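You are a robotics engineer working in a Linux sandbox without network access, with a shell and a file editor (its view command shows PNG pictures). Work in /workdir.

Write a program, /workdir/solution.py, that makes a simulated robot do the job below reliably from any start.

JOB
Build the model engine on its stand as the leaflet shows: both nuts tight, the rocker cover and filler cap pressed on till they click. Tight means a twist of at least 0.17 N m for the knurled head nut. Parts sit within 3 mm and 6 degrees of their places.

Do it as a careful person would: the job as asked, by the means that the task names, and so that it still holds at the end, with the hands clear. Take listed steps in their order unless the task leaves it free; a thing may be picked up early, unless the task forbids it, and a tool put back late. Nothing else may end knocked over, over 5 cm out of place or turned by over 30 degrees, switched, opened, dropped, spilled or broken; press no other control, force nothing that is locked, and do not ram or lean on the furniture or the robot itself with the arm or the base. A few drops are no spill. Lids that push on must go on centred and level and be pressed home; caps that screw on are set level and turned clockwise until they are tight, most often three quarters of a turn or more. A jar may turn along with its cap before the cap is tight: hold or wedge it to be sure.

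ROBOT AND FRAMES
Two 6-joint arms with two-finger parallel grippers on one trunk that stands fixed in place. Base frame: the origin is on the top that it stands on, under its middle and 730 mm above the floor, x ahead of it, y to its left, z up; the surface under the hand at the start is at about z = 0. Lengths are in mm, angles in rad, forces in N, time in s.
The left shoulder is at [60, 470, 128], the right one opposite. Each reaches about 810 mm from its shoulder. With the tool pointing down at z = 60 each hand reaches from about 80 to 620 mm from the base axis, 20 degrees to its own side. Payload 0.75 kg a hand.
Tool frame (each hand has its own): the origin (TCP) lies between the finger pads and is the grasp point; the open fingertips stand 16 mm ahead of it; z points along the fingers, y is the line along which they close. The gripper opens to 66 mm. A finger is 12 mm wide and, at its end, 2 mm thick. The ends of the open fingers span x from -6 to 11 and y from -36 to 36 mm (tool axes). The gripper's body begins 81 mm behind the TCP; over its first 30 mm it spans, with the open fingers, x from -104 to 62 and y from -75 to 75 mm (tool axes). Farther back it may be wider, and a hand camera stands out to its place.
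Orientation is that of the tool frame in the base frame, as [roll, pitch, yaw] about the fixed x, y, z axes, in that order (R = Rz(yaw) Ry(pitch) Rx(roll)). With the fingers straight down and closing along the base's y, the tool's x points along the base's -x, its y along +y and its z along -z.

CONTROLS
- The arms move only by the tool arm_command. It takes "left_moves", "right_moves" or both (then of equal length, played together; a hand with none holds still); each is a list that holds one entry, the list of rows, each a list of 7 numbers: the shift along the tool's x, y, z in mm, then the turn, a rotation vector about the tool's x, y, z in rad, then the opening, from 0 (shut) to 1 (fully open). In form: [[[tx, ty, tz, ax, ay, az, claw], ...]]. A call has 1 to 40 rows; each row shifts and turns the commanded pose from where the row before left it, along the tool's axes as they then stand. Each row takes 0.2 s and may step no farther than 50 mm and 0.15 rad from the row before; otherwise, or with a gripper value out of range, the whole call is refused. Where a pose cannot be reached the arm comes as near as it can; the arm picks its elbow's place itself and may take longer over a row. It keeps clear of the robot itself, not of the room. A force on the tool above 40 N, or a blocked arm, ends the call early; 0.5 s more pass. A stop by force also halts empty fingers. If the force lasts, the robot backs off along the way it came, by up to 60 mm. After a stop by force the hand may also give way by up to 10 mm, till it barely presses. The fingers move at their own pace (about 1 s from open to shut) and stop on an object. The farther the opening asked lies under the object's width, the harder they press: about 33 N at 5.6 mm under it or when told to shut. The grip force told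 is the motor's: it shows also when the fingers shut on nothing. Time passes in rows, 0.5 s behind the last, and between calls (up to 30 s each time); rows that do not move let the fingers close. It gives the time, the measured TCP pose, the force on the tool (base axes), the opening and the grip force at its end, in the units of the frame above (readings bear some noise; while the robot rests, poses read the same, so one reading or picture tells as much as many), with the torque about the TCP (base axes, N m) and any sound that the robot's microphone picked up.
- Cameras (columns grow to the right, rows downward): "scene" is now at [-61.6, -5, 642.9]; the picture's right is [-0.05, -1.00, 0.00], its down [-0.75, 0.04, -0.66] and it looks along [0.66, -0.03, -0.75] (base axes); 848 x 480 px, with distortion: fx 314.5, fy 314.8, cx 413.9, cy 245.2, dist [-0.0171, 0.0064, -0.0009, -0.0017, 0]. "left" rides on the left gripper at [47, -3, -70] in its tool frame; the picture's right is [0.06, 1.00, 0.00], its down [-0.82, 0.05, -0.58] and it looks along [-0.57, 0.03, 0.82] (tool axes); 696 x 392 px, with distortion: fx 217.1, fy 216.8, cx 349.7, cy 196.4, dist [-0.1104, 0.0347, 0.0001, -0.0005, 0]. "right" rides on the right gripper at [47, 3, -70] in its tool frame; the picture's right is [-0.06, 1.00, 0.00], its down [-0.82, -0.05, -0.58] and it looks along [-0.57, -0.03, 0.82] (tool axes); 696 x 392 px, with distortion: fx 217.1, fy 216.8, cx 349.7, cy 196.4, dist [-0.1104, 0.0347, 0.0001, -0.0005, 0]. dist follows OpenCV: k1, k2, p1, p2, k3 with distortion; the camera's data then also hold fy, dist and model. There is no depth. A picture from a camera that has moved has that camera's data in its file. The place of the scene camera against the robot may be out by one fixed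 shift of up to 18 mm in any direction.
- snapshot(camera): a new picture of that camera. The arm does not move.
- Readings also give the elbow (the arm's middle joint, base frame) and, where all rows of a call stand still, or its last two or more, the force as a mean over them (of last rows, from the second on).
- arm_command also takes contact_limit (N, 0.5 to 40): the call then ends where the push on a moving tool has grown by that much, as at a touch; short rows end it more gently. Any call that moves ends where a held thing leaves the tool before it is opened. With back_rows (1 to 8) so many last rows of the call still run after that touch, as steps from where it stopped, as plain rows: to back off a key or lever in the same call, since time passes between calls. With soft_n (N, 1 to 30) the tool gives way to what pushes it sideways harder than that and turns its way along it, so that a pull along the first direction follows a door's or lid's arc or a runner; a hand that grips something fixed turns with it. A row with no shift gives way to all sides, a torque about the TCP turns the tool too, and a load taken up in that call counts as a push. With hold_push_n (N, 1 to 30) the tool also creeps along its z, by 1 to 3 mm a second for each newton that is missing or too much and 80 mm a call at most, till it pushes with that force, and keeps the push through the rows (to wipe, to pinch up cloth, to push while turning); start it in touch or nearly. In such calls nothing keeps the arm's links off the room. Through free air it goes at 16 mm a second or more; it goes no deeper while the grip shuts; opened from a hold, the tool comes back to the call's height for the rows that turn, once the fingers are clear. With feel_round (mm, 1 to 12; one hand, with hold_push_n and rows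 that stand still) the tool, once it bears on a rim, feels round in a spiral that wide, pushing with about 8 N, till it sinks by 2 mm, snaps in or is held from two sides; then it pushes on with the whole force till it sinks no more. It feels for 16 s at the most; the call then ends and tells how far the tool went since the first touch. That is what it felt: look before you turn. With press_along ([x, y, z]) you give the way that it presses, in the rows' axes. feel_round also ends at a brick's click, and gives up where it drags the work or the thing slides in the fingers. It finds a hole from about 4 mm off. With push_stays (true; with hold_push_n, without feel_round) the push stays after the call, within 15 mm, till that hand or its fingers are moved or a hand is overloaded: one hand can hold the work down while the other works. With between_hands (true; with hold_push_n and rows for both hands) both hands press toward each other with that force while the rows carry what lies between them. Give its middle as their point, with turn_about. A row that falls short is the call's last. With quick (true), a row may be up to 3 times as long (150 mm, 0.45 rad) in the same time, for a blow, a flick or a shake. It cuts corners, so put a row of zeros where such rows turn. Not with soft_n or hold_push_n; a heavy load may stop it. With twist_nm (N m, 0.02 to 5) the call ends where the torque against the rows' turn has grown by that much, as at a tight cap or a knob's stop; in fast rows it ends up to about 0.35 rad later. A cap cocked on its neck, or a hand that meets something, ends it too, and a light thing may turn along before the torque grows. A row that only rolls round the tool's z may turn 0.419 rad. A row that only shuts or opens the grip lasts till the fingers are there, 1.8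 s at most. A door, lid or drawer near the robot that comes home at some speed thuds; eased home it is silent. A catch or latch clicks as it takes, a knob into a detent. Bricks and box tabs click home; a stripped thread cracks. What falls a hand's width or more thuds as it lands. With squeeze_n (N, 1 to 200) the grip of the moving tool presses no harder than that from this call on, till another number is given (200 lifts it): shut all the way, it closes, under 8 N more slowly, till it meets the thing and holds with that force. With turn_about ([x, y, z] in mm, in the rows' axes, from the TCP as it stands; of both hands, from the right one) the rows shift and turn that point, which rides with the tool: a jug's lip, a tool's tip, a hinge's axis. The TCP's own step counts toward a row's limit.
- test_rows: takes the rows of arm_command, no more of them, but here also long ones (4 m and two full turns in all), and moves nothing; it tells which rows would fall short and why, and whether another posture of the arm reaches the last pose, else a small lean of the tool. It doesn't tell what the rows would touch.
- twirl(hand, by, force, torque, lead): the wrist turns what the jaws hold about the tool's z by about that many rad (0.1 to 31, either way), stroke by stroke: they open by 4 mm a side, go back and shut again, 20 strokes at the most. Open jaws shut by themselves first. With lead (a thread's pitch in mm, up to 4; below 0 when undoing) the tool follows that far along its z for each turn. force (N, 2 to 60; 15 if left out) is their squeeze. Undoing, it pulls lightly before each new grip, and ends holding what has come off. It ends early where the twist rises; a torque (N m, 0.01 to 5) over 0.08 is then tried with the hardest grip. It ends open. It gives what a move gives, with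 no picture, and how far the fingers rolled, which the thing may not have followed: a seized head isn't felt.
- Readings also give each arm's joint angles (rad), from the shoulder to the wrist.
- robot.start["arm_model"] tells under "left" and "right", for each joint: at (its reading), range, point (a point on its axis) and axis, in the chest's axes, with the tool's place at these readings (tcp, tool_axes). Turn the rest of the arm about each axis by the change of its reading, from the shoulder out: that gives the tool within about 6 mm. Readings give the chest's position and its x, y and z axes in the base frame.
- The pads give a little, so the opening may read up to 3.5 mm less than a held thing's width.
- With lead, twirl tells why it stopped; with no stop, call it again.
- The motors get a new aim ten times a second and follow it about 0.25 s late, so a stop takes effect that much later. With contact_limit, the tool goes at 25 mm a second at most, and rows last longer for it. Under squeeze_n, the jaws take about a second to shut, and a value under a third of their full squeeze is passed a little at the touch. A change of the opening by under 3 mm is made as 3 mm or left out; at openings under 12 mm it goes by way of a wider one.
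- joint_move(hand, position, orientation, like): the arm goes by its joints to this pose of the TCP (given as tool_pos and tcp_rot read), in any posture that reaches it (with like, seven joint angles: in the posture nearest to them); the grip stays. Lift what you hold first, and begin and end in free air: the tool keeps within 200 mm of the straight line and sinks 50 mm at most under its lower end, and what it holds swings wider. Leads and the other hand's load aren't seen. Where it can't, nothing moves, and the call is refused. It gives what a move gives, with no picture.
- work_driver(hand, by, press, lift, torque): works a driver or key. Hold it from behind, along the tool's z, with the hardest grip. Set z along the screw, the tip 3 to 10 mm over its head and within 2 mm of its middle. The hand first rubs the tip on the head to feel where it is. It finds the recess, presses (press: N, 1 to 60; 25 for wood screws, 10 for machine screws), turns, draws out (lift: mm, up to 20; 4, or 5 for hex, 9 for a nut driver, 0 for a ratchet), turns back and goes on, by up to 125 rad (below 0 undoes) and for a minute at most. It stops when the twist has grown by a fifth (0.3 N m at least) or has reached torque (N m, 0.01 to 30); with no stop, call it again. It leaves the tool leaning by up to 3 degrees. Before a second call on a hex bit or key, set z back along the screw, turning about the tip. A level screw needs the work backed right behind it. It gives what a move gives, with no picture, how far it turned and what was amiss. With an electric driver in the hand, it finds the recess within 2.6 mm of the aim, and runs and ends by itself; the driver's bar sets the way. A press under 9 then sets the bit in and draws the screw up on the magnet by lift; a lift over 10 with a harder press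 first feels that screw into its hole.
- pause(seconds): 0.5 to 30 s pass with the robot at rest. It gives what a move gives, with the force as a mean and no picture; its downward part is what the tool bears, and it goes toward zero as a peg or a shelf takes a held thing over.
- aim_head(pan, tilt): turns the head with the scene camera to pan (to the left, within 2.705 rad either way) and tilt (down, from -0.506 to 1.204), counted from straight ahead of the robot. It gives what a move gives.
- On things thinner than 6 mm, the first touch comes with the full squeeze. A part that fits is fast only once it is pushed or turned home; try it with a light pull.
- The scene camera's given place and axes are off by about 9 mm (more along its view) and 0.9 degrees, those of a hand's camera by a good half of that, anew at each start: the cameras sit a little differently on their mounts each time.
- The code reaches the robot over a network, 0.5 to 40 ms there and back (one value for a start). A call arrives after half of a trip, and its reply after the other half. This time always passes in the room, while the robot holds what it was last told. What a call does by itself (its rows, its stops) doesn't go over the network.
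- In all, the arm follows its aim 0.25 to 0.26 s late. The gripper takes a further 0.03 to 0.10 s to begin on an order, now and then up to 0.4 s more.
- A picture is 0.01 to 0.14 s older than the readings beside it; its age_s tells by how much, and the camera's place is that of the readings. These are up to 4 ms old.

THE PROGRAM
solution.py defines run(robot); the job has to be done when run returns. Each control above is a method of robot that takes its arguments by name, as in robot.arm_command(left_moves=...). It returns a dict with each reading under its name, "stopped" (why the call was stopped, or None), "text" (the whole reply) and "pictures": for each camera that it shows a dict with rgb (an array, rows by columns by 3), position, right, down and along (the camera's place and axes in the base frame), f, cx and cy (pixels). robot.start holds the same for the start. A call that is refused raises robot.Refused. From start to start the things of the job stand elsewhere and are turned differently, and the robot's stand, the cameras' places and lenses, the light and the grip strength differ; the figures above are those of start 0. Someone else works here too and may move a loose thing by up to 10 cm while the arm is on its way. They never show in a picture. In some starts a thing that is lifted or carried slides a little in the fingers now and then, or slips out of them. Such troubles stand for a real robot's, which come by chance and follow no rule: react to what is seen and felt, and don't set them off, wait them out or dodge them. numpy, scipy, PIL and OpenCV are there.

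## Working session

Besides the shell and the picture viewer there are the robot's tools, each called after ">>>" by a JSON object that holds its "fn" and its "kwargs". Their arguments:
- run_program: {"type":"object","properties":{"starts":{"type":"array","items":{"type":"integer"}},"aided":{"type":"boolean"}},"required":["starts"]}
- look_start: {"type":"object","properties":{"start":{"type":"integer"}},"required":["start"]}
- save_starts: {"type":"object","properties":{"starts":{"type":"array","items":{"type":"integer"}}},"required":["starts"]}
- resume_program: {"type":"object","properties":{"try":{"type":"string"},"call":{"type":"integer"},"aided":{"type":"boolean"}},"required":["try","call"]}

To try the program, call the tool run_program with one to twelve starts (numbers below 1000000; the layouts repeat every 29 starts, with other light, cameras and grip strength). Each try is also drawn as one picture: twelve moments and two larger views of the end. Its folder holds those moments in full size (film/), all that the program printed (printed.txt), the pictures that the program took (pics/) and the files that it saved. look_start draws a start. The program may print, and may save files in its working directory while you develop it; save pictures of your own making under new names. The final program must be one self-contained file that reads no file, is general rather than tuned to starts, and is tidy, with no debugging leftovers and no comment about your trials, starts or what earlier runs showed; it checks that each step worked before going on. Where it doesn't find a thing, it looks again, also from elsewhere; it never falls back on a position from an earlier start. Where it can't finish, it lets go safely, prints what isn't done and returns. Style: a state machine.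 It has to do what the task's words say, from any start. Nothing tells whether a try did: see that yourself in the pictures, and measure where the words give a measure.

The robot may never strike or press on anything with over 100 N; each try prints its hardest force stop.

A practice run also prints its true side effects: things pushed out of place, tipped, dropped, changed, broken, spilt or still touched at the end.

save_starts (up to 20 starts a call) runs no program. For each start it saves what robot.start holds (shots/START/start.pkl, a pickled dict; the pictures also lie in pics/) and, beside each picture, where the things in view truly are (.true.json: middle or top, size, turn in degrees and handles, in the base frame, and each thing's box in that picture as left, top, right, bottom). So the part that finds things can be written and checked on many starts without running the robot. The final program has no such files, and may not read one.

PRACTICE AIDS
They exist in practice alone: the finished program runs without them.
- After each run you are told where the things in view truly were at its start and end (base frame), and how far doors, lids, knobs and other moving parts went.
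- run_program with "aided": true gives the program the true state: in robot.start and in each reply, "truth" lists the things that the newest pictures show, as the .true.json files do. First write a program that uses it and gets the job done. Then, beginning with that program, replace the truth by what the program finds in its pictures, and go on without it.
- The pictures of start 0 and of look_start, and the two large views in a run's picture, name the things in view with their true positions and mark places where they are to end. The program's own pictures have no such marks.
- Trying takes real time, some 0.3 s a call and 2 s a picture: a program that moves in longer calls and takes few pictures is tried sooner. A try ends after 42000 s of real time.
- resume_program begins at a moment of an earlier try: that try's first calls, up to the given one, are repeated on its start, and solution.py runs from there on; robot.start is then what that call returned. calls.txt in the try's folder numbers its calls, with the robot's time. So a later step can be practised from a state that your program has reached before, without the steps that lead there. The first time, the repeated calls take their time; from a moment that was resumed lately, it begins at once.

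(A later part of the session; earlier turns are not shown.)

```bash
cd /workdir && cat src/l_handling.py
```

```text
from k_scout import *
# ----------------------------------------------------------------------------
# Handling one part
# ----------------------------------------------------------------------------

SLID = spread(3, 6)
HARDEST = 33.0  # N: more than any push fit takes
TIGHT, TIGHT_ENOUGH = 0.25, 0.21  # N m: the 0.17 that are asked for, with margins for the reading


class Setback(Exception):
    """A step did not work out."""


class Handling:
    OFFSETS = lattice(*[np.arange(-4, 4.1, 0.25)] * 2, [0])

    def __init__(self, world, move, seat):
        self.world, self.move, self.arm, self.part, self.kind = world, move, move.arm, move.part, move.part.kind
        self.host, self.spot = world.named(self.kind.host or 'stand'), pose(seat)
        self.pinch, self.idle_twists = np.eye(4), [0.07]

    @property
    def seat(self):
        return self.host.world @ self.spot

    def jolted(self, by=0.7):
        """The stand is light, and any touch may have moved it."""
        self.world.stand.loosen(spread((by, by, 0.05), (0.05, 0.05, 0.4)))

    def rise(self, by):
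        here = self.arm.tool.world
        self.arm.go(lifted(self.arm, here, here[2, 3] + by), 12, 1)

    def grip_pose(self):
        tool = self.kind.most_like(self.part.world, self.move.start) @ self.move.grasp.tool
        tips = apply(tool, np.vstack([hand_points(self.kind.width), hand_points(opening_for(self.kind))]))
        return pose(max((self.world.floor_at(tips) + 1.5 - tips[:, 2]).max(), 0) * Z) @ tool

    def reach(self):
        """Brings the open hand over the part, and tells whether it still lies there."""
        arm, part = self.arm, self.part
        park(self.world, arm)
        arm.opening, planned = opening_for(self.kind), self.grip_pose()
        clear = max(self.kind.height - self.kind.lowest, 18)
        fly(self.world, arm, lifted(arm, pose((clear + 35) * Z) @ planned))
        leeway = ROLLED if self.kind.ways == ROUND else SHIFTED
        seen = self.world.look(arm, (part, leeway)).shows(part)
        if length((self.grip_pose() - planned)[:3, 3]) > 15:
            return False
        arm.go(lifted(arm, pose((clear + (8 if seen else 20)) * Z) @ self.grip_pose()), still=1)
        part.found = self.world.look(arm, (part, leeway)).shows(part)
        return part.found and length((self.grip_pose() - planned)[:3, 3]) < 15

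    def take(self):
        arm, part, kind = self.arm, self.part, self.kind
        arm.go(pose(8 * Z) @ self.grip_pose(), 10, 1)
        self.world.look(arm, (part, ROLLED / 2))
        goal = self.grip_pose()
        arm.go(goal, 4)
        miss = (arm.tool.world - goal)[:3, 3]
        for _ in range(4):
            if length(miss[:2]) > 1.8 or abs(miss[2]) > 2:
                miss = arm.settle(goal)
        ideal = inverse(goal) @ part.world
        arm.jaws(0, kind.squeeze)
        if not -4.5 < arm.width - kind.width < 2.5:
            arm.jaws(opening_for(kind))
            self.rise(40)
            part.found = False
            raise Setback(f'the fingers did not close on the {kind.name}')
        part.hand_to(arm.tool)
        self.pinch, arm.heard = inverse(part.local) @ pose(12 * Z), ''
        part.loosen(spread((0.7, 1.5, 0.5), (1, 1, 1.5)), self.pinch)
        part.oversize.loosen(0.5)
        part.pin(arm.tool, ideal, spread((50, 0.2, 50), (1, 90, 0.4)), self.pinch)
        self.world.look(arm, (part, spread(2, 4)))
        if kind is not STAND:
            self.rise(35)
            self.watch()

    def watch(self, *others):
        """Sees whether the part is still in the hand, and how it sits there."""
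        if self.arm.width < self.kind.width - 7:
            raise Setback(f'the {self.kind.name} slipped out of the fingers')
        self.part.loosen(spread((0.2, 0.03, 0.2), (0.1, 0.5, 0.05)), self.pinch)
        return self.world.look(self.arm, (self.part, SLID), *others)

    def sink(self, point, height, target, most=0, stride=12):
        """Takes a point of the tool down till a height has fallen to a target, and pushes harder where held back."""
        arm, down, force = self.arm, -self.seat[:3, 2], 0
        creep = arm.CREEP * unit((arm.tool.world[:3, 3] - arm.linkage.shoulder) * (1, 1, 0))
        axes = arm.tool.world[:3, :3]
        while height() > target and force <= max(most, 2.5) and arm.force[2] < HARDEST and not self.clicked:
            if force and self.skidded:
                break
            before = height()
            step = np.clip(before - target + 2, 3, min(stride, 6) if force else stride)
            goal = pose(apply(arm.tool.world, point) + step * down - creep - axes @ point, axes)
            arm.push(goal, force * down, point)
            print(f'      sink {step:.1f} F{force} -> {height():.1f}', self.miss()[0], arm.force, round(length(rotvec(axes.T @ arm.tool.world[:3, :3])) / DEG, 1))  # DEBUG
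            if before - height() < 0.35 * step:
                force += 2.5 if force < 5 else 5
            else:
                axes, force = arm.tool.world[:3, :3], force * (force >= 5)
        return height()

    def lower(self, target, most=0, stride=12):
        return self.sink(self.part.local[:3, 3], self.height, target, most, stride)

    @property
    def clicked(self):
        """Whether the part has snapped home, and has not popped out since."""
        return self.kind.clicks and self.arm.heard.rfind('snap') > self.arm.heard.rfind('pop')

    @property
    def skidded(self):
        """Whether a small part is sliding off the rim of its seat, where a harder push would tip it in the fingers."""
        return (self.part.held and self.move.mounts and not self.kind.spans_studs
                and self.height() > self.kind.depth - 2.5 and length(self.miss()[0]) > 2.4)

    def release(self, parent, opening):
        self.part.hand_to(parent)
        self.arm.jaws(opening)

    def set_down(self):
        arm, part, move = self.arm, self.part, self.move
        goal = self.kind.most_like(move.goal, move.goal @ move.grasp.tool @ part.local)
        fly(self.world, arm, lifted(arm, pose(22 * Z) @ goal @ inverse(part.local)))
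        self.watch()
        arm.go(pose(5 * Z) @ goal @ inverse(part.local), 6)
        self.sink(NIL, lambda: part.world[2, 3] - goal[2, 3], -1, stride=4)
        self.release(GROUND, opening_for(self.kind))
        lying, axis = tilt_of(goal) > 45 * DEG, part.world[:3, 2]
        settled = pose(NIL, rot(swing(axis, unit(axis * (1, 1, 0)) if lying else Z))) @ part.world
        settled[:3, 3] = *part.world[:2, 3], goal[2, 3] if lying else min(goal[2, 3], BOARD_TOP)
        part.put(GROUND, settled, spread(0.4, 0.3))
        part.loosen(NUDGED, part.level)
        self.rise(45)
        part.found = self.world.look(arm, (part, 2 * ROLLED)).shows(part)

    def turn_back(self):
        """Changes the move, so that the part goes back to where it was taken from."""
        self.move = replace(self.move, goal=self.move.start, mounts=False)

    def drag(self):
        """Slides the stand along the board, as it is too heavy to lift."""
        arm, stand, force = self.arm, self.part, 3
        for _ in range(10):
            goal = self.move.goal @ inverse(stand.local)
            way = (goal - arm.tool.world)[:3, 3] * (1, 1, 0)
            if length(way) < 6 or force > 15:
                break
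            arm.push(blend(arm.tool.world, goal, min(20 / length(way), 1)), force * unit(way), TIP * Z)
            print(f'      drag F{force}', way, (goal - arm.tool.world)[:3, 3], arm.force)  # DEBUG
            force += 3 * (length((goal - arm.tool.world)[:2, 3]) > length(way) - 4)
        self.release(GROUND, WIDEST)
        stand.loosen(spread((4, 4, 1), (0.7, 0.7, 2)))
        self.rise(60)
        stand.found = self.world.look(arm, (stand, SHIFTED)).shows(stand)

    def height(self):
        return (inverse(self.seat) @ self.part.world)[2, 3]

    def over_seat(self, height):
        """The tool's pose that holds the part at a height over its seat."""
        planned = self.move.goal @ self.move.grasp.tool @ self.part.local
        return self.kind.most_like(self.seat, planned) @ pose(height * Z) @ inverse(self.part.local)

    def miss(self):
        """How far the part's underside is off to the side of its seat, and by how much it is turned."""
        ideal = self.kind.most_like(self.seat, self.part.world) @ pose(self.height() * Z)
        return (self.part.world - ideal)[:3, 3], rotvec(self.part.world[:3, :3] @ ideal[:3, :3].T)[2]

    def watch_seat(self):
        return self.watch((self.world.stand, NUDGED), (self.host, None))

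    def sees_seat(self):
        return any(map(self.watch_seat().shows, (self.world.stand, self.host)))

    def carry(self):
        """Brings the part over its seat, and finds that with the hand's camera."""
        arm, world, depth = self.arm, self.world, self.kind.depth
        fly(world, arm, lifted(arm, self.over_seat(depth + 30)))
        if not self.sees_seat():
            if not any(world.look(eye, (world.stand, SHIFTED)).shows(world.stand) for eye in (None, arm)):
                raise Setback('the stand is not where it was')
            fly(world, arm, lifted(arm, self.over_seat(depth + 30)))
            self.watch_seat()
        if self.kind.spans_studs:
            for side in (-55, 55):
                arm.go(lifted(arm, pose(side * self.seat[:3, 1]) @ self.over_seat(depth + 22)), still=1)
                self.watch_seat()
            arm.go(lifted(arm, self.over_seat(depth + 22)))
        arm.go(self.over_seat(depth + 12), 10, 1)
        self.watch_seat()
        if self.kind.spans_studs:
            world.look(None, (self.part, None))

    def align(self, offset):
        """Holds the part just over its seat, so far off to the side."""
        for attempt in range(6):
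            self.arm.come_down(pose(offset) @ self.over_seat(self.kind.depth + 5))
            self.watch_seat()
            aside, twist = self.miss()
            print('   align', offset, aside, round(twist / DEG, 1), round(self.height() - self.kind.depth, 1))  # DEBUG
            if length(aside - offset) + 0.7 * self.kind.size * abs(twist) < 0.8 + 0.15 * attempt:
                break

    def learn_from_rim(self):
        """A part that has met the rim of its seat shows at what height it truly is."""
        self.watch_seat()
        print('   rim', round(self.height() - self.kind.depth, 1), self.miss()[0], end='')  # DEBUG
        if -2 < self.height() - self.kind.depth < 5:
            self.part.oversize.loosen()
            relative = pose((self.kind.depth - self.height()) * Z) @ inverse(self.host.world) @ self.part.world
            self.part.pin(self.host, relative, spread((50, 50, 0.5), 90))
        print(' ->', round(self.height() - self.kind.depth, 1), self.miss()[0], round(100 * self.part.oversize.share, 1))  # DEBUG

    def thread(self, force):
        """Works the part down over the tips of the studs, and tells whether it is past their shoulders."""
        kind, past = self.kind, self.kind.depth - STUD_TIP - 5
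        self.lower(kind.depth - 4.5, force, 5)
        self.watch_seat()
        for _ in range(9):
            print('   thread', round(self.height() - past - 5, 1), round(self.askew(), 1), self.miss()[0])  # DEBUG
            if not (kind.rest + 3 if kind.rest else past) < self.upper_end() < kind.depth - 3:
                break
            if self.askew() > 2.5:
                self.level()
            self.arm.wiggle(-4.5 * self.seat[:3, 2] - np.clip(self.miss()[0], -1.2, 1.2), self.part.local[:3, 3])
            self.watch_seat()
        return self.upper_end() < past

    def slide_in(self, force):
        """Lets the part down onto its seat and presses it home, and tells whether it went all the way."""
        kind, play = self.kind, 12 if self.kind.spans_studs else max(4.5, self.kind.height / 13)
        if kind.spans_studs:
            started = self.thread(force)
        else:
            started = self.lower(kind.depth - 4, force) <= kind.depth - (2.5 if kind.clicks else 4) or self.clicked
        if kind.name == 'gasket' or not started:
            return started
        if kind.rest:
            self.lower(kind.rest + 1.5, kind.force + 5)
        elif length(self.miss()[0]) < play + 0.5 and (kind.clicks or 1.5 < self.lower(-3, 5) < 12):
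            self.lower(-3, 40 if kind.clicks else 15 if kind.spans_studs else 25, 5)
        self.jolted(max(length(self.miss()[0]) / 2, 0.7))
        self.watch_seat()
        print('   end', round(self.height(), 1), self.miss()[0], round(self.askew(), 1))  # DEBUG
        if kind.clicks:
            return self.clicked
        return self.height() < kind.rest + 4 and length(self.miss()[0]) < play and self.askew() < 6

    def askew(self):
        """By how much the part's one end is higher than its middle."""
        return self.kind.size * abs((inverse(self.seat) @ self.part.world)[2, 0])

    def upper_end(self):
        return self.height() + self.askew()

    def level(self):
        """A part that is held back at one end tips in the fingers, and would jam on the studs."""
        self.arm.push(pose(self.miss()[0] / 2) @ self.over_seat(self.upper_end() + 1))

    def back_out(self):
        if self.kind.spans_studs:
            self.level()
        self.rise(self.kind.depth + 10 - self.height())

    def get_clear(self):
        if self.move.mounts and length(self.miss()[0]) < 12 and self.height() < self.kind.depth + 5:
            self.back_out()
        self.rise(15)

    def leave_on_seat(self):
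        kind, gasket = self.kind, self.world.named('gasket')
        self.release(self.host, kind.width + 8)
        self.part.seat_at(self.spot, spread((0.4, 0.4, 0.2 + kind.rest / 3), 0.4))
        if kind.name == 'head':
            gasket.seat_at(pose(gasket.kind.seats[0]), spread(0.4, 0.4))

    def insert(self):
        """Tries the likeliest place for the seat that it has not yet tried, till the part goes in."""
        chance = (1 + (length(self.OFFSETS) / 1.2) ** 2) ** -2
        for attempt in range(4 if self.kind.clicks else 7 if self.kind.ways == ROUND else 10):
            self.align(self.OFFSETS[chance.argmax()])
            chance *= 1 - 0.85 * np.exp(-(length(self.OFFSETS - self.miss()[0]) / 1.1) ** 2)
            if self.slide_in(min(5 * (attempt + (not self.kind.clicks)), self.kind.force)):
                return self.leave_on_seat()
            self.jolted()
            self.learn_from_rim()
            self.back_out()
            if not self.sees_seat():
                self.carry()
        raise Setback(f'the {self.kind.name} would not go onto its seat')

    def in_place(self):
        """A gasket may still hang on the studs, as the head takes it down."""
        off = twist_of(inverse(self.spot) @ self.kind.most_like(self.part.local, self.spot))
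        print('   seated', self.part.found, off * (1, 1, 1, 57, 57, 57))  # DEBUG
        if self.kind.name == 'gasket':
            return length(off[:2]) < 3 and off[2] < self.kind.depth - 8
        return length(off[:3]) < 4 and length(off[3:]) < 7 * DEG

    def look_at_seat(self):
        """Looks for the part on its seat, from other sides too where it is not seen in place."""
        world, part = self.world, self.part
        focus, eyes, seen = ((world.stand, NUDGED), (part, spread((2, 2, 4), 4))), [], False
        self.rise(45)
        self.jolted()
        view = world.look(self.arm, *focus)
        while view:
            print('   share', round(view.fits[part].share, 2))  # DEBUG
            seen |= view.shows(part)
            eyes.append(view.camera.world[:3, 3])
            if (seen and self.in_place()) or len(eyes) == 3:
                break
            view = visit(world, apply(part.world, part.kind.height * Z), *focus, lowest=60, unlike=eyes, subject=part)
        return seen

    def write_off(self):
        """Takes a part that has left the fingers as loose, unless it is on its seat and needs no pressing home."""
        part, kind = self.part, self.kind
        over_seat = self.move.mounts and length(self.miss()[0]) < 5
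        if over_seat:
            part.hand_to(self.host)
            part.seat_at(self.spot, spread((0.7, 0.7, 1 + kind.rest / 2), 1))
        part.found = over_seat and self.look_at_seat()
        part.mounted = part.found and (kind.name == 'piston' or not kind.force)
        if not part.mounted:
            part.hand_to(GROUND)

    def push_piston(self):
        """Pushes the piston down its bore with one fingertip, and tells whether it is down."""
        world, kind, bore = self.world, self.kind, self.spot[0, 3]
        self.rise(45)
        arm, axes, tip = piston_push(world, self.host.world @ pose((bore, 0, self.host.kind.height)))
        if not arm:
            raise Setback('no finger can reach into the bore')
        self.arm, arm.opening, self.spot = arm, WIDEST, pose((bore, 0, BORES[bore]))

        def over(height):
            return pose(apply(self.host.world, (bore, 0, self.host.kind.height + height)) - axes @ tip, axes)

        park(world, arm)
        fly(world, arm, lifted(arm, over(kind.rest + 30)))
        world.look(arm, (world.stand, NUDGED), (self.host, None))
        for _ in range(4):
            arm.come_down(goal := over(kind.rest + 3))
            if length((arm.tool.world - goal)[:2, 3]) < 1.3:
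                break
        self.jolted()
        self.part.seat_at(self.spot, spread((0.4, 0.4, 1.5), 0.4))
        return self.sink(tip, lambda: apply(inverse(self.seat) @ arm.tool.world, tip)[2] - kind.height, 1.2, 20) < 3

    def round_nut(self, higher=0):
        heading = bearing((inverse(self.seat) @ self.arm.tool.world)[:3, 1]) - np.pi / 2
        return pose(higher * Z) @ over_nut(self.seat, heading)

    def face_nut(self):
        """Brings the hand that reaches it best upright over the nut."""
        self.rise(25)
        self.arm = min(self.world.arms, key=lambda arm: turning_strain(arm, self.seat) - 0.3 * (arm is self.arm))
        self.arm.opening = opening_for(self.kind)
        park(self.world, self.arm)
        fly(self.world, self.arm, lifted(self.arm, pose(25 * Z) @ over_nut(self.seat, outward(self.arm, self.seat))))

    def clear_roll(self, first):
        """The first angle of the last joint at which the open fingers pass beside the valve gear."""
        closing = bearing((inverse(self.seat) @ self.arm.tool.world)[:3, 1]) + self.arm.motors[5]
        return next(roll for roll in first + np.arange(0, np.pi, 0.05) if abs(np.sin(closing - roll)) > 0.75)

    def take_nut(self, first, squeeze):
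        """Turns the open hand back well above the valve gear, lowers it round the nut and closes it."""
        arm = self.arm
        for higher in (14, 18, 22):
            arm.go(self.round_nut(higher), 6)
            if free := (arm.tool.world - self.round_nut())[2, 3] > 8:
                break
        arm.opening = opening_for(self.kind)
        if not free or arm.roll(self.clear_roll(first)):
            raise Setback('the hand did not come free of the nut')
        self.jolted()
        self.part.loosen(spread((0, 0, 0.6), 0))
        self.world.look(arm, (self.world.stand, NUDGED), (self.part, None))
        for attempt in range(8):
            miss = arm.settle(self.round_nut())
            print('      nut miss', miss, self.part.local[:3, 3], arm.force[2])  # DEBUG
            if length(miss[:2]) < 1.3 + 0.2 * attempt and -3.5 < miss[2] < 1.7 + 0.12 * attempt:
                break
        else:
            raise Setback('the fingers did not get round the nut')
        arm.jaws(0, squeeze)
        if arm.width < self.kind.width - 6:
            raise Setback('the fingers did not close on the nut')

    def stroke(self, slowly):
        """Runs the nut down by most of a turn in a light grip, and tells whether it met resistance."""
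        self.take_nut(-2.8, 8)
        stopped = self.arm.roll(2.8, 0.17 if slowly else 0.41, twist_nm=0.07)
        print('   stroke', round(self.arm.motors[5], 2), self.arm.moment[2], self.arm.width, (inverse(self.seat) @ self.arm.tool.world)[:3, 3])  # DEBUG
        if not stopped:
            self.idle_twists.append(self.arm.moment[2])
        self.arm.jaws(self.kind.width + 8)
        return bool(stopped) or self.idle_twists[-1] > np.median(self.idle_twists) + 0.08

    def tighten(self):
        """Turns the nut in small steps in the hardest grip, and tells whether it got tight."""
        self.take_nut(-2.4, 200)
        arm, twists, last = self.arm, [0.0], self.arm.aim[5] + 2.5
        arm.push(arm.tool.world, -8 * self.seat[:3, 2], TIP * Z)
        while arm.aim[5] < last and np.mean(twists[-2:]) < TIGHT and arm.width > self.kind.width - 6:
            if arm.roll(arm.aim[5] + np.clip(TIGHT - twists[-1], 0.04, 0.2 if twists[1:] else 0.1)):
                break
            twists.append(float(arm.moment[2] - np.median(self.idle_twists)))
            if twists[-1] > TIGHT / 2:
                last = min(last, arm.aim[5] + 0.9)
        print('   tighten', np.round(twists, 2).tolist())  # DEBUG
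        arm.jaws(self.kind.width + 8)
        return np.mean(sorted(twists)[-2:]) >= TIGHT_ENOUGH
```

```bash
cd /workdir && cat src/i_finding.py src/k_scout.py
```

```text
from h_world import *
# ----------------------------------------------------------------------------
# Finding the board and the parts without knowing where they are
# ----------------------------------------------------------------------------

BOARD_GRID = lattice(np.arange(-150, 151, 10), np.arange(-370, 371, 10), [BOARD_TOP])
CELL = 2.0
CELLS = lattice(np.arange(-280, 261, CELL), np.arange(-490, 491, CELL), [14]).reshape(-1, 491, 3)
LEVEL, LYING, LOOSE = spread((20, 20, 0.4), (0.2, 0.2, 8)), spread((1.5, 20, 20), (12, 2, 0.1)), spread((20, 20, 3), 8)


def find_board(view):
    """The board is the grey rectangle that has the green table all round it."""
    picture, board = view.picture, view.world.board
    into = inverse(view.camera.world)
    xs, ys = np.arange(60, 680, 4), np.arange(-600, 560, 4)
    colour = sample(picture.rgb, picture.project(apply(into, lattice(xs, ys, [BOARD_TOP]))).reshape(len(xs), -1, 2))
    green = colour @ np.float32([-0.5, 1, -0.5]) / (colour.sum(2) + 20)
    green = np.clip(green, *np.percentile(green, (25, 75)))
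    best = []
    for turn in np.arange(-12, 13) * DEG:
        cells = apply(spin(-turn), lattice(np.arange(-220, 221, 4), np.arange(-420, 421, 4), [0]))
        outside = (np.abs(cells[:, :2]) - BOARD_HALF).max(1).reshape(111, -1)
        pattern = np.sign(outside) * (np.abs(outside) < 22)
        pattern -= np.abs(pattern) * pattern.sum() / np.abs(pattern).sum()
        _, score, _, (j, i) = cv2.minMaxLoc(cv2.matchTemplate(green.astype('f4'), pattern.astype('f4'), cv2.TM_CCORR))
        best.append((score, turn, xs[i] + 220, ys[j] + 420))
    _, turn, x, y = max(best)
    board.put(GROUND, pose((x, y, 0)) @ spin(turn), spread((14, 14, 0.1), (0.01, 0.01, 1.5)))
    board.found = view.track(board)
    return board.found


def find_leaflet(view):
    """The leaflet stands somewhere behind the board."""
    leaflet = view.world.leaflet

    def put_at(aside):
        leaflet.put(view.world.board, pose((178, aside, 0)), spread((14, 22, 1), (0.1, 1, 2)))
        return view.match(leaflet).share

    put_at(max(range(-200, 201, 50), key=put_at))
    view.track(leaflet)


def enter(view, part, seen, sigma):
    """Puts a part into the belief at the pose where a picture shows it."""
    belief = view.world.belief
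    part.put(GROUND, seen, sigma)
    part.mounted = False
    relative, slope = part.seen_from(view.camera)
    fit = view.fits[part] = Fit(view.picture, part.shape, relative, slope @ belief.cover @ slope.T, relative,
                                view.others(part), (4, 3, 2, 1.5))
    part.found = bool(fit.share > 0.3)
    if part.found:
        belief.update(slope, fit.weight, fit.pull)
    return part.found


@dataclass
class Sighting:
    merit: float
    kind: Kind
    world: np.ndarray
    sigma: np.ndarray
    odds: float
    span: float = 0.0   # how many pixels of edge it explains

    @property
    def middle(self):
        return apply(self.world, self.kind.height / 2 * Z)

    def rests_like(self, other):
        return self.kind is other.kind and self.world[:3, 2] @ other.world[:3, 2] >= 0.85


class Finder:
    """Explains the sharp edges in a picture that belong to nothing known as missing parts."""

    def __init__(self, view):
        self.view, self.world, self.picture, self.eye = view, view.world, view.picture, view.camera.world
        world, picture, board = self.world, self.picture, self.world.board.world
        self.into, self.others = inverse(self.eye), view.others(None)
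        grid = apply(self.into @ board, BOARD_GRID)
        grid = grid[picture.shows(grid)]
        if len(grid) > 300:
            world.whites[view.camera] = np.median(sample(picture.rgb, picture.project(grid)[None])[0], 0) + 1
        self.white = world.whites.get(view.camera, np.full(3, 100.0))
        self.scale = picture.focal[0] / (1.15 * self.eye[2, 3])
        self.known = picture.blocked.copy()
        pieces = [apply(board, corners) for corners in FIXTURES.pieces()] + ROBOT.pieces()
        pieces += [apply(board, lattice((x - 3, x + 3), (y - 3, y + 3), (0, BOARD_TOP)))
                   for x, y in BOARD_HALF * lattice((-1, 1), (-1, 1))]
        for corners in pieces:
            picture.paint(self.known, apply(self.into, corners), round(2.4 + 2 * self.scale))
        for part in world.present():
            self.explain(part)
        self.cells = apply(board, CELLS)
        seen = apply(self.into, self.cells)
        behind = inverse(world.leaflet.world)
        self.pixels = picture.project(seen)
        self.shown = picture.shows(seen) & (length(seen) < 1.7 * self.eye[2, 3] + 20)
        self.shown[self.shown] = ~LEAFLET.shape.hides(apply(behind, self.cells[self.shown]),
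                                                      apply(behind, self.eye[:3, 3]), 2 + 3 / self.scale)

    def explain(self, part):
        for corners in part.shape.pieces():
            self.picture.paint(self.known, apply(self.into @ part.world, corners), round(2.4 + 3 * self.scale))

    def bare(self):
        """The cells of the table that this picture shows."""
        return self.shown & (sample(self.known, self.pixels, cv2.INTER_NEAREST) == 0)

    def spots(self, size):
        """Places round which unexplained edges run in all directions, the clearest first."""
        gx, gy = self.picture.slope(1)
        xx, xy, yy = ((a * b).sum(2) for a, b in ((gx, gx), (gx, gy), (gy, gy)))
        sharp = np.sqrt(xx + yy) + 1e-6
        weight = np.clip(sharp - max(0.15, 3 * np.median(sharp)), 0, 1) / sharp ** 2 * (self.known == 0)
        xx, xy, yy = (cv2.GaussianBlur(sample(weight * t, self.pixels) * self.bare(), (0, 0), 0.45 * size / CELL)
                      for t in (xx, xy, yy))
        odd, spots = (xx + yy - np.hypot(xx - yy, 2 * xy)) * np.sqrt(self.scale), []
        peaks = odd * (odd == cv2.dilate(odd, np.ones((7, 7))))
        while len(spots) < 40 and peaks.max() > 0.06:
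            column, row = cv2.minMaxLoc(peaks)[3]
            spots.append((float(peaks.max()), self.cells[row, column]))
            cv2.circle(peaks, (column, row), round(size / CELL), 0, -1)
        return spots

    def on_level(self, pixel, height):
        """Where the ray through a pixel meets a level plane."""
        ray = self.eye[:3, :3] @ self.picture.rays(pixel)[0]
        return self.eye[:3, 3] + ray * (height - self.eye[2, 3]) / min(ray[2], -0.01)

    def attitudes(self, kind, place):
        """The ways in which a part may rest near a place: axes, how firmly they are known, and how likely."""
        headings = [0] if kind.ways == ROUND else np.arange(0, 360 / kind.ways, 7.5) * DEG
        ways = [(rot(heading * Z), LEVEL, 1.0) for heading in headings]
        out, beyond = self.world.edge_near(place)
        if kind.ways == ROUND:
            for heading in np.arange(0, 360, 20) * DEG:
                toppled = np.cos(heading) > 0.7 and beyond > 0
                ways += [(rot((bearing(out) + heading) * Z) @ rot(90 * DEG * Y), LYING, 0.98 if toppled else 0.88)]
            ways += [(rot(np.pi * Y), LEVEL, 0.9)]
        if abs(beyond) < kind.size + 8 and kind.height < 20 and kind.name != 'gasket':
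            tilts = (12, 26, 40, 54) if kind.ways == ROUND else (8, 18)
            ways += [(rot(tilt * DEG * cross(Z, out)) @ rot((bearing(out) + heading) * Z), LOOSE, 0.93)
                     for tilt in tilts for heading in headings]
        return ways

    def rested(self, kind, axes, pixel):
        """The pose with these axes that rests on the board or the table, with its middle at a pixel."""
        bulk = (kind.shape.corners - kind.height / 2 * Z) @ axes.T
        height, slanted = BOARD_TOP / 2 - bulk[:, 2].min(), 0.03 < abs(axes[2, 2]) < 0.998
        for _ in range(2):
            under = self.world.floor_at(self.on_level(pixel, height) + bulk * (1 if slanted else 0.5))
            height = (under - bulk[:, 2]).max() + {'gasket': RISERS, 'stand': FEET}.get(kind.name, 0)
        return pose(self.on_level(pixel, height), axes) @ pose(-kind.height / 2 * Z)

    def tint_match(self, kind, relative):
        """How well the colours at a pose are those of a kind, from 0 to 1."""
        paints = kind.shape_at(self.eye @ relative).paints
        points = apply(relative, paints[:, :3])
        shown = ((unit(points) * (paints[:, 3:6] @ relative[:3, :3].T)).sum(1) < -0.25) & self.picture.shows(points)
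        if not shown.any():
            return 0.7
        colour = sample(self.picture.rgb, self.picture.project(points[shown])[None])[0] / self.white + 0.01
        chroma, tint = colour / colour.sum(1)[:, None] - 1 / 3, paints[shown, 6:]
        alike = np.exp(-(length(unit(chroma) - unit(tint)) / 0.5) ** 2)
        alike *= np.clip(length(chroma) / (0.35 * length(tint) + 1e-9), 0, 1)
        alike = np.where(tint.any(1), alike, np.exp(-(length(chroma) / 0.08) ** 2))
        return np.maximum(alike, 0.7 * ((colour * self.white).min(1) > 200)).mean()

    def rib_match(self, kind, ribs, relative):
        """Tells the ends of a lying part apart: 1 where the shade changes more at its ribs than at the other end."""
        if ribs is None:
            return 1.0
        facing = 6.5 * apply(spin(bearing(inverse(relative)[:3, 3])), ring(18)[np.arange(-2, 3)])
        low, high = (sample(self.picture.rgb, self.picture.project(apply(relative, facing + zs[:, None, None] * Z)))
                     for zs in np.r_[ribs, kind.height - ribs] + [[-0.8], [0.8]])
        here, there = np.abs(high - low).reshape(2, -1).mean(1) + 2
        return min(1.0, here / (1.6 * there))

    def judge(self, guess, turning=10):
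        """Draws a guessed sighting onto the picture, turning it by about so many degrees at most, and rates it."""
        kind, start = guess.kind, self.into @ guess.world
        shape = kind.shape_at(guess.world)
        doubt = np.diag(np.minimum(np.hypot(guess.sigma, spread(2, 0.7)), spread(5, turning)) ** 2)
        fit = Fit(self.picture, shape, start, doubt, start, self.others, (4, 3, 3, 2, 1.5))
        if not fit.share:
            return replace(guess, merit=0.0, span=0.0)
        whole = fit.count / fit.outline.facing
        looks = self.tint_match(kind, fit.relative) * self.rib_match(kind, shape.ribs, fit.relative)
        turn = rotvec(start[:3, :3].T @ fit.relative[:3, :3]) * (guess.sigma[3:] > 3 * DEG)
        middle = self.picture.project(apply(fit.relative, kind.height / 2 * Z))
        gaps = np.minimum(length(np.diff(fit.outline.pixels, axis=0)), 2.5 * fit.outline.scale[1:])
        return replace(guess, merit=fit.share * guess.odds * np.sqrt(looks * whole), span=gaps @ fit.hits[1:],
                       world=self.rested(kind, guess.world[:3, :3] @ rot(turn), middle))

    def sight(self, kinds, place):
        """The best explanations of what shows at a place."""
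        trials, sightings = [], []
        pixel = self.picture.project(apply(self.into, place))
        scale = self.picture.focal[0] / length(place - self.eye[:3, 3])
        for kind in kinds:
            radius = (0.8 * max(kind.size, kind.height / 2) + 8) * scale
            step = max(2.0, 2 * scale, radius / 14)
            shifts = lattice(*[np.arange(-radius, radius + 1, step)] * 2)
            shifts = shifts[length(shifts) <= 1.05 * radius]
            for axes, sigma, odds in self.attitudes(kind, place):
                outline = Outline(self.picture, kind.shape_at(axes), self.into @ self.rested(kind, axes, pixel), ())
                if len(outline.points) >= 30:
                    pick = np.unique(np.linspace(0, len(outline.points) - 1, 50).astype(int))
                    scores = outline.scores(outline.pixels[pick] + shifts[:, None], pick, round(step / 2))
                    guess = self.rested(kind, axes, pixel + shifts[scores.argmax()])
                    tint = 0.2 + 0.8 * np.sqrt(self.tint_match(kind, self.into @ guess))
                    trials.append(Sighting(scores.max() * odds * tint, kind, guess, sigma, odds))
        trials = best_first(trials)
        for kind in kinds:
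            sightings += [self.judge(trial) for trial in [trial for trial in trials if trial.kind is kind][:6]
                          if trial.merit > max(0.6 * trials[0].merit, 0.15)]
        return sightings

    def sight_near(self, kinds, place):
        """The best explanations first, sought once more round the best one where that lies off the place."""
        sightings = self.sight(kinds, place)
        if sightings and length(((middle := ranked(sightings)[0].middle) - place)[:2]) > 7:
            sightings += self.sight(kinds, middle)
        return ranked(sightings)


def best_first(sightings):
    return sorted(sightings, key=lambda sighting: -sighting.merit)


def ranked(sightings):
    """The best first, where those that explain less of the picture than others count for less."""
    most = max([sighting.span for sighting in sightings], default=0) + 1e-6
    return best_first(replace(sighting, merit=sighting.merit * np.sqrt(sighting.span / most)) for sighting in sightings)


def distinct(sightings):
    """Leaves out those that say the same as an earlier one."""
    return [sighting for i, sighting in enumerate(sightings) if not any(
        sighting.rests_like(other) and length(sighting.middle - other.middle) < 2 for other in sightings[:i])]
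from j_plan import *
# ----------------------------------------------------------------------------
# Looking about: the survey, the arms' calibration, and the search for parts
# ----------------------------------------------------------------------------


@dataclass(eq=False)
class Lead:
    """Something unexplained, and from where it was seen."""
    strength: float
    place: np.ndarray
    eye: np.ndarray

    def as_top_of(self, kind):
        """Where a tall part's middle is, if its top was all that showed."""
        ray = self.eye - self.place
        return self.place + ray / ray[2] * (BOARD_TOP + kind.height - self.place[2]) - kind.height / 2 * Z


class Scout:
    def __init__(self, world):
        self.world, self.leads, self.blanks, self.doubtful = world, [], [], {}
        self.unseen = np.ones(CELLS.shape[:2], np.float32)

    def missing(self, large=False):
        parts = [part for part in [self.world.stand] + self.world.parts if not part.found]
        return list(dict.fromkeys(part.kind for part in parts if not large or part.kind.ways != ROUND))

    def sought(self):
        return list(dict.fromkeys(self.missing() + [part.kind for part in self.doubtful]))

    def vacancy(self, sighting):
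        """The part that a sighting may be: a missing one, or else one that was seen far less clearly."""
        parts = [part for part in [self.world.stand] + self.world.parts if not part.found]
        parts += [part for part in sorted(self.doubtful, key=self.doubtful.get)
                  if self.doubtful[part] < sighting.merit - 0.1]
        return next((part for part in parts if part.kind is sighting.kind), None)

    def adopt(self, view, sighting):
        world, part, sigma = self.world, self.vacancy(sighting), sighting.sigma
        self.doubtful.pop(part, None)
        overlooked = length(sighting.middle - part.middle) < 5 and sighting.world[:3, 2] @ part.world[:3, 2] > 0.85
        part.need = max(part.need - 0.07, 0.26) if overlooked else Part.need
        if np.ptp(world.floor_at(apply(sighting.world, 1.2 * part.kind.shape.corners))):
            sigma = np.hypot(sigma, spread(3 if part.kind.ways == ROUND else 1.5, (1.2, 1.2, 0)))
        if enter(view, part, sighting.world, sigma):
            if sighting.merit < 0.5:
                self.doubtful[part] = sighting.merit
            into = inverse(part.world)
            self.leads = [lead for lead in self.leads if not part.kind.shape.hides(
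                apply(into, [lead.place + 15 * unit(lead.place - lead.eye)]), apply(into, lead.eye), 6)[0]]
        return part

    def survey(self, pan):
        """Finds the board, the leaflet and the large parts with the scene camera."""
        world = self.world
        world.robot.aim_head(pan=pan, tilt=1.0)
        data = world.robot.snapshot(camera='scene')['pictures']['scene']
        world.scene.put(GROUND, camera_pose(data), spread((11, 10, 13), 0.85))
        view = View(world, world.scene, data)
        if not (view.track(world.board) if world.board.found else find_board(view)):
            return
        find_leaflet(view)
        for part in world.present():
            if part.kind.ways != ROUND:
                view.track(part)
        self.find_large(view)

    def find_large(self, view):
        for kind in sorted(self.missing(True), key=lambda kind: -kind.size):
            finder, sightings = Finder(view), []
            for _, place in finder.spots(np.clip(0.7 * kind.size, 28, 50))[:14]:
                sightings += finder.sight([kind], place)
                if any(sighting.merit > 0.75 for sighting in sightings):
                    break
            best = max(sightings, key=lambda sighting: sighting.merit, default=None)
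            if best and best.merit > 0.42:
                self.adopt(view, best)

    def calibrate(self, arm):
        """Learns an arm's errors by looking at known parts in several postures; tells in how many it saw them."""
        world, shoulder, seen = self.world, arm.linkage.shoulder, 0
        near = min((part for part in world.present() if part.name in ('stand', 'block', 'head')),
                   key=lambda part: length(part.middle - shoulder))
        for part, turn, lean, height in ((near, -70, 0, 150), (near, 60, 0, 135), (world.stand, 100, 25, 190),
                                         (world.stand, 0, 20, 190), (world.stand, -100, 25, 190)):
            out = unit((part.middle - shoulder) * (1, 1, 0))
            axes = rot(bearing(out) * Z) @ rot(-lean * DEG * Y) @ rot(turn * DEG * Z) @ DOWN
            place = part.middle * (1, 1, 0) + height * (Z - 0.7 * np.tan(lean * DEG) * out)
            fly(world, arm, lifted(arm, pose(place, axes)))
            seen += any(fit.good for fit in world.look(arm, (part, SHIFTED)).fits.values())
            if not turn:
                world.check_mount(arm, world.robot.snapshot(camera=arm.side)['pictures'][arm.side])
        return seen

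    def note(self, finder):
        """Keeps what a picture leaves unexplained, and what it shows to be bare."""
        self.unseen *= 1 - finder.bare() * (0.6 if finder.view.camera is self.world.scene else 0.9)
        for strength, place in finder.spots(20):
            if all(length(place - old) > 18 for old in self.blanks + [lead.place for lead in self.leads]):
                self.leads.append(Lead(strength, place, finder.eye[:3, 3]))

    def notice_absent(self, view):
        """Takes a loose part as missing where a picture should show it well and does not."""
        absent = [part for part, fit in view.fits.items() if part in self.world.present() and not part.mounted
                  and fit.count > 100 and fit.share < 0.2]
        for part in absent:
            part.found = False
        return bool(absent)

    def overview(self):
        park(self.world)
        view = self.world.look(None, (self.world.board, None))
        self.notice_absent(view)
        self.find_large(view)
        self.note(Finder(view))

    def search(self, most):
        """Inspects so many places at most, till no part is missing, and all clear leads while one is in doubt."""
        self.leads, self.blanks, self.doubtful, overviews = [], [], {}, 0
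        self.unseen[:] = 1
        for _ in range(most + 1 + most // 5):
            if not self.missing() and not (self.doubtful and self.clear_leads()):
                break
            if len(self.blanks) >= 5 * overviews:
                self.overview()
                overviews += 1
            else:
                self.inspect(self.next_lead())

    def clear_leads(self):
        return [lead for lead in self.leads if lead.strength > 0.2]

    def next_lead(self):
        """The clear lead nearest to where a part was lost; failing that, the place that has been seen least."""
        world = self.world
        lost = next((part.middle for part in world.parts if not part.found and part.local[:3, 3].any()), 3000 * Y)
        if clear := self.clear_leads():
            return min(clear, key=lambda lead: length((lead.place - lost)[:2]) - 300 * min(lead.strength, 0.35))
        cells = apply(world.board.world, CELLS)
        beyond = np.maximum((np.abs(CELLS[..., :2]) - BOARD_HALF).max(2), 0)
        chance = self.unseen * (Relief(world).clearance(cells) > 8) * np.exp(-(beyond / 70) ** 2)
        chance *= 1 + 4 * np.exp(-(length((cells - lost)[..., :2]) / 100) ** 2)
        chance = cv2.GaussianBlur(chance, (0, 0), 12 / CELL)
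        faint = max(self.leads, key=lambda lead: lead.strength, default=None)
        if faint and faint.strength > 0.25 * chance.max():
            return faint
        place = cells[np.unravel_index(chance.argmax(), chance.shape)]
        return Lead(0, place, place + Z)

    def inspect(self, lead):
        """Looks at a place, from several sides where in doubt, and adopts the missing part that is there."""
        world, place, finders, guesses, best = self.world, lead.place, [], [], None
        self.leads = [other for other in self.leads if length(other.place - place) > 10]
        self.unseen[length(apply(world.board.world, CELLS) - place) < 20] *= 0.3
        crowded = any(length(other.place - place) < 90 for other in self.clear_leads())
        tallest = max(kind.height for kind in self.sought())
        for least, margin in ((0.55, 0.12), (0.36, 0.06), (0.31, 0)):
            lowest = 55 if best and best.kind.height < 40 and not crowded else max(85, tallest + 25)
            view = visit(world, place, (world.board, None), lowest=lowest, unlike=[old.eye[:3, 3] for old in finders])
            if not view:
                break
            if self.notice_absent(view):
                self.leads.append(lead)
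                return self.overview()
            finder = Finder(view)
            finders.append(finder)
            spots = [spot for _, spot in finder.spots(20) if length(spot - place) < 35]
            spot = next((spot for spot in spots if length(spot - place) < 25), spots[0] if spots else place)
            guesses += distinct(finder.sight_near(self.sought(), spot))[:5]
            for kind in self.sought():
                if kind.height > 40 and all(guess.merit < 0.45 for guess in guesses):
                    guesses += [guess for guess in finder.sight([kind], lead.as_top_of(kind)) if guess.merit > 0.36]
            guesses = ranked([agreed(finders, guess) for guess in guesses]) if finders[1:] else best_first(guesses)
            if not guesses or (guesses[0].merit < 0.3 and not spots):
                break
            best = guesses[0]
            rivals = [guess.merit for guess in guesses
                      if length(guess.middle - best.middle) < 15 and not guess.rests_like(best)]
            print('   sight', [(g.kind.name, round(tilt_of(g.world) / DEG), round(float(g.merit), 2)) for g in guesses[:4]])  # DEBUG
            if best.merit >= max(least, max(rivals, default=0) + margin) and (best.sigma is LEVEL or finders[1:]):
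                if self.vacancy(best) and self.adopt(view, best).found:
                    return self.note(Finder(view))
            if best.merit > 0.36:
                place = np.r_[best.middle[:2], place[2]]
        self.blanks.append(lead.place)
        for finder in finders[:1]:
            self.note(finder)


def agreed(finders, guess):
    """A sighting as several pictures rate it together."""
    verdicts = [finder.judge(guess, 3) for finder in finders]
    return replace(verdicts[-1], merit=np.mean([verdict.merit for verdict in verdicts]),
                   span=sum(verdict.span for verdict in verdicts))
```

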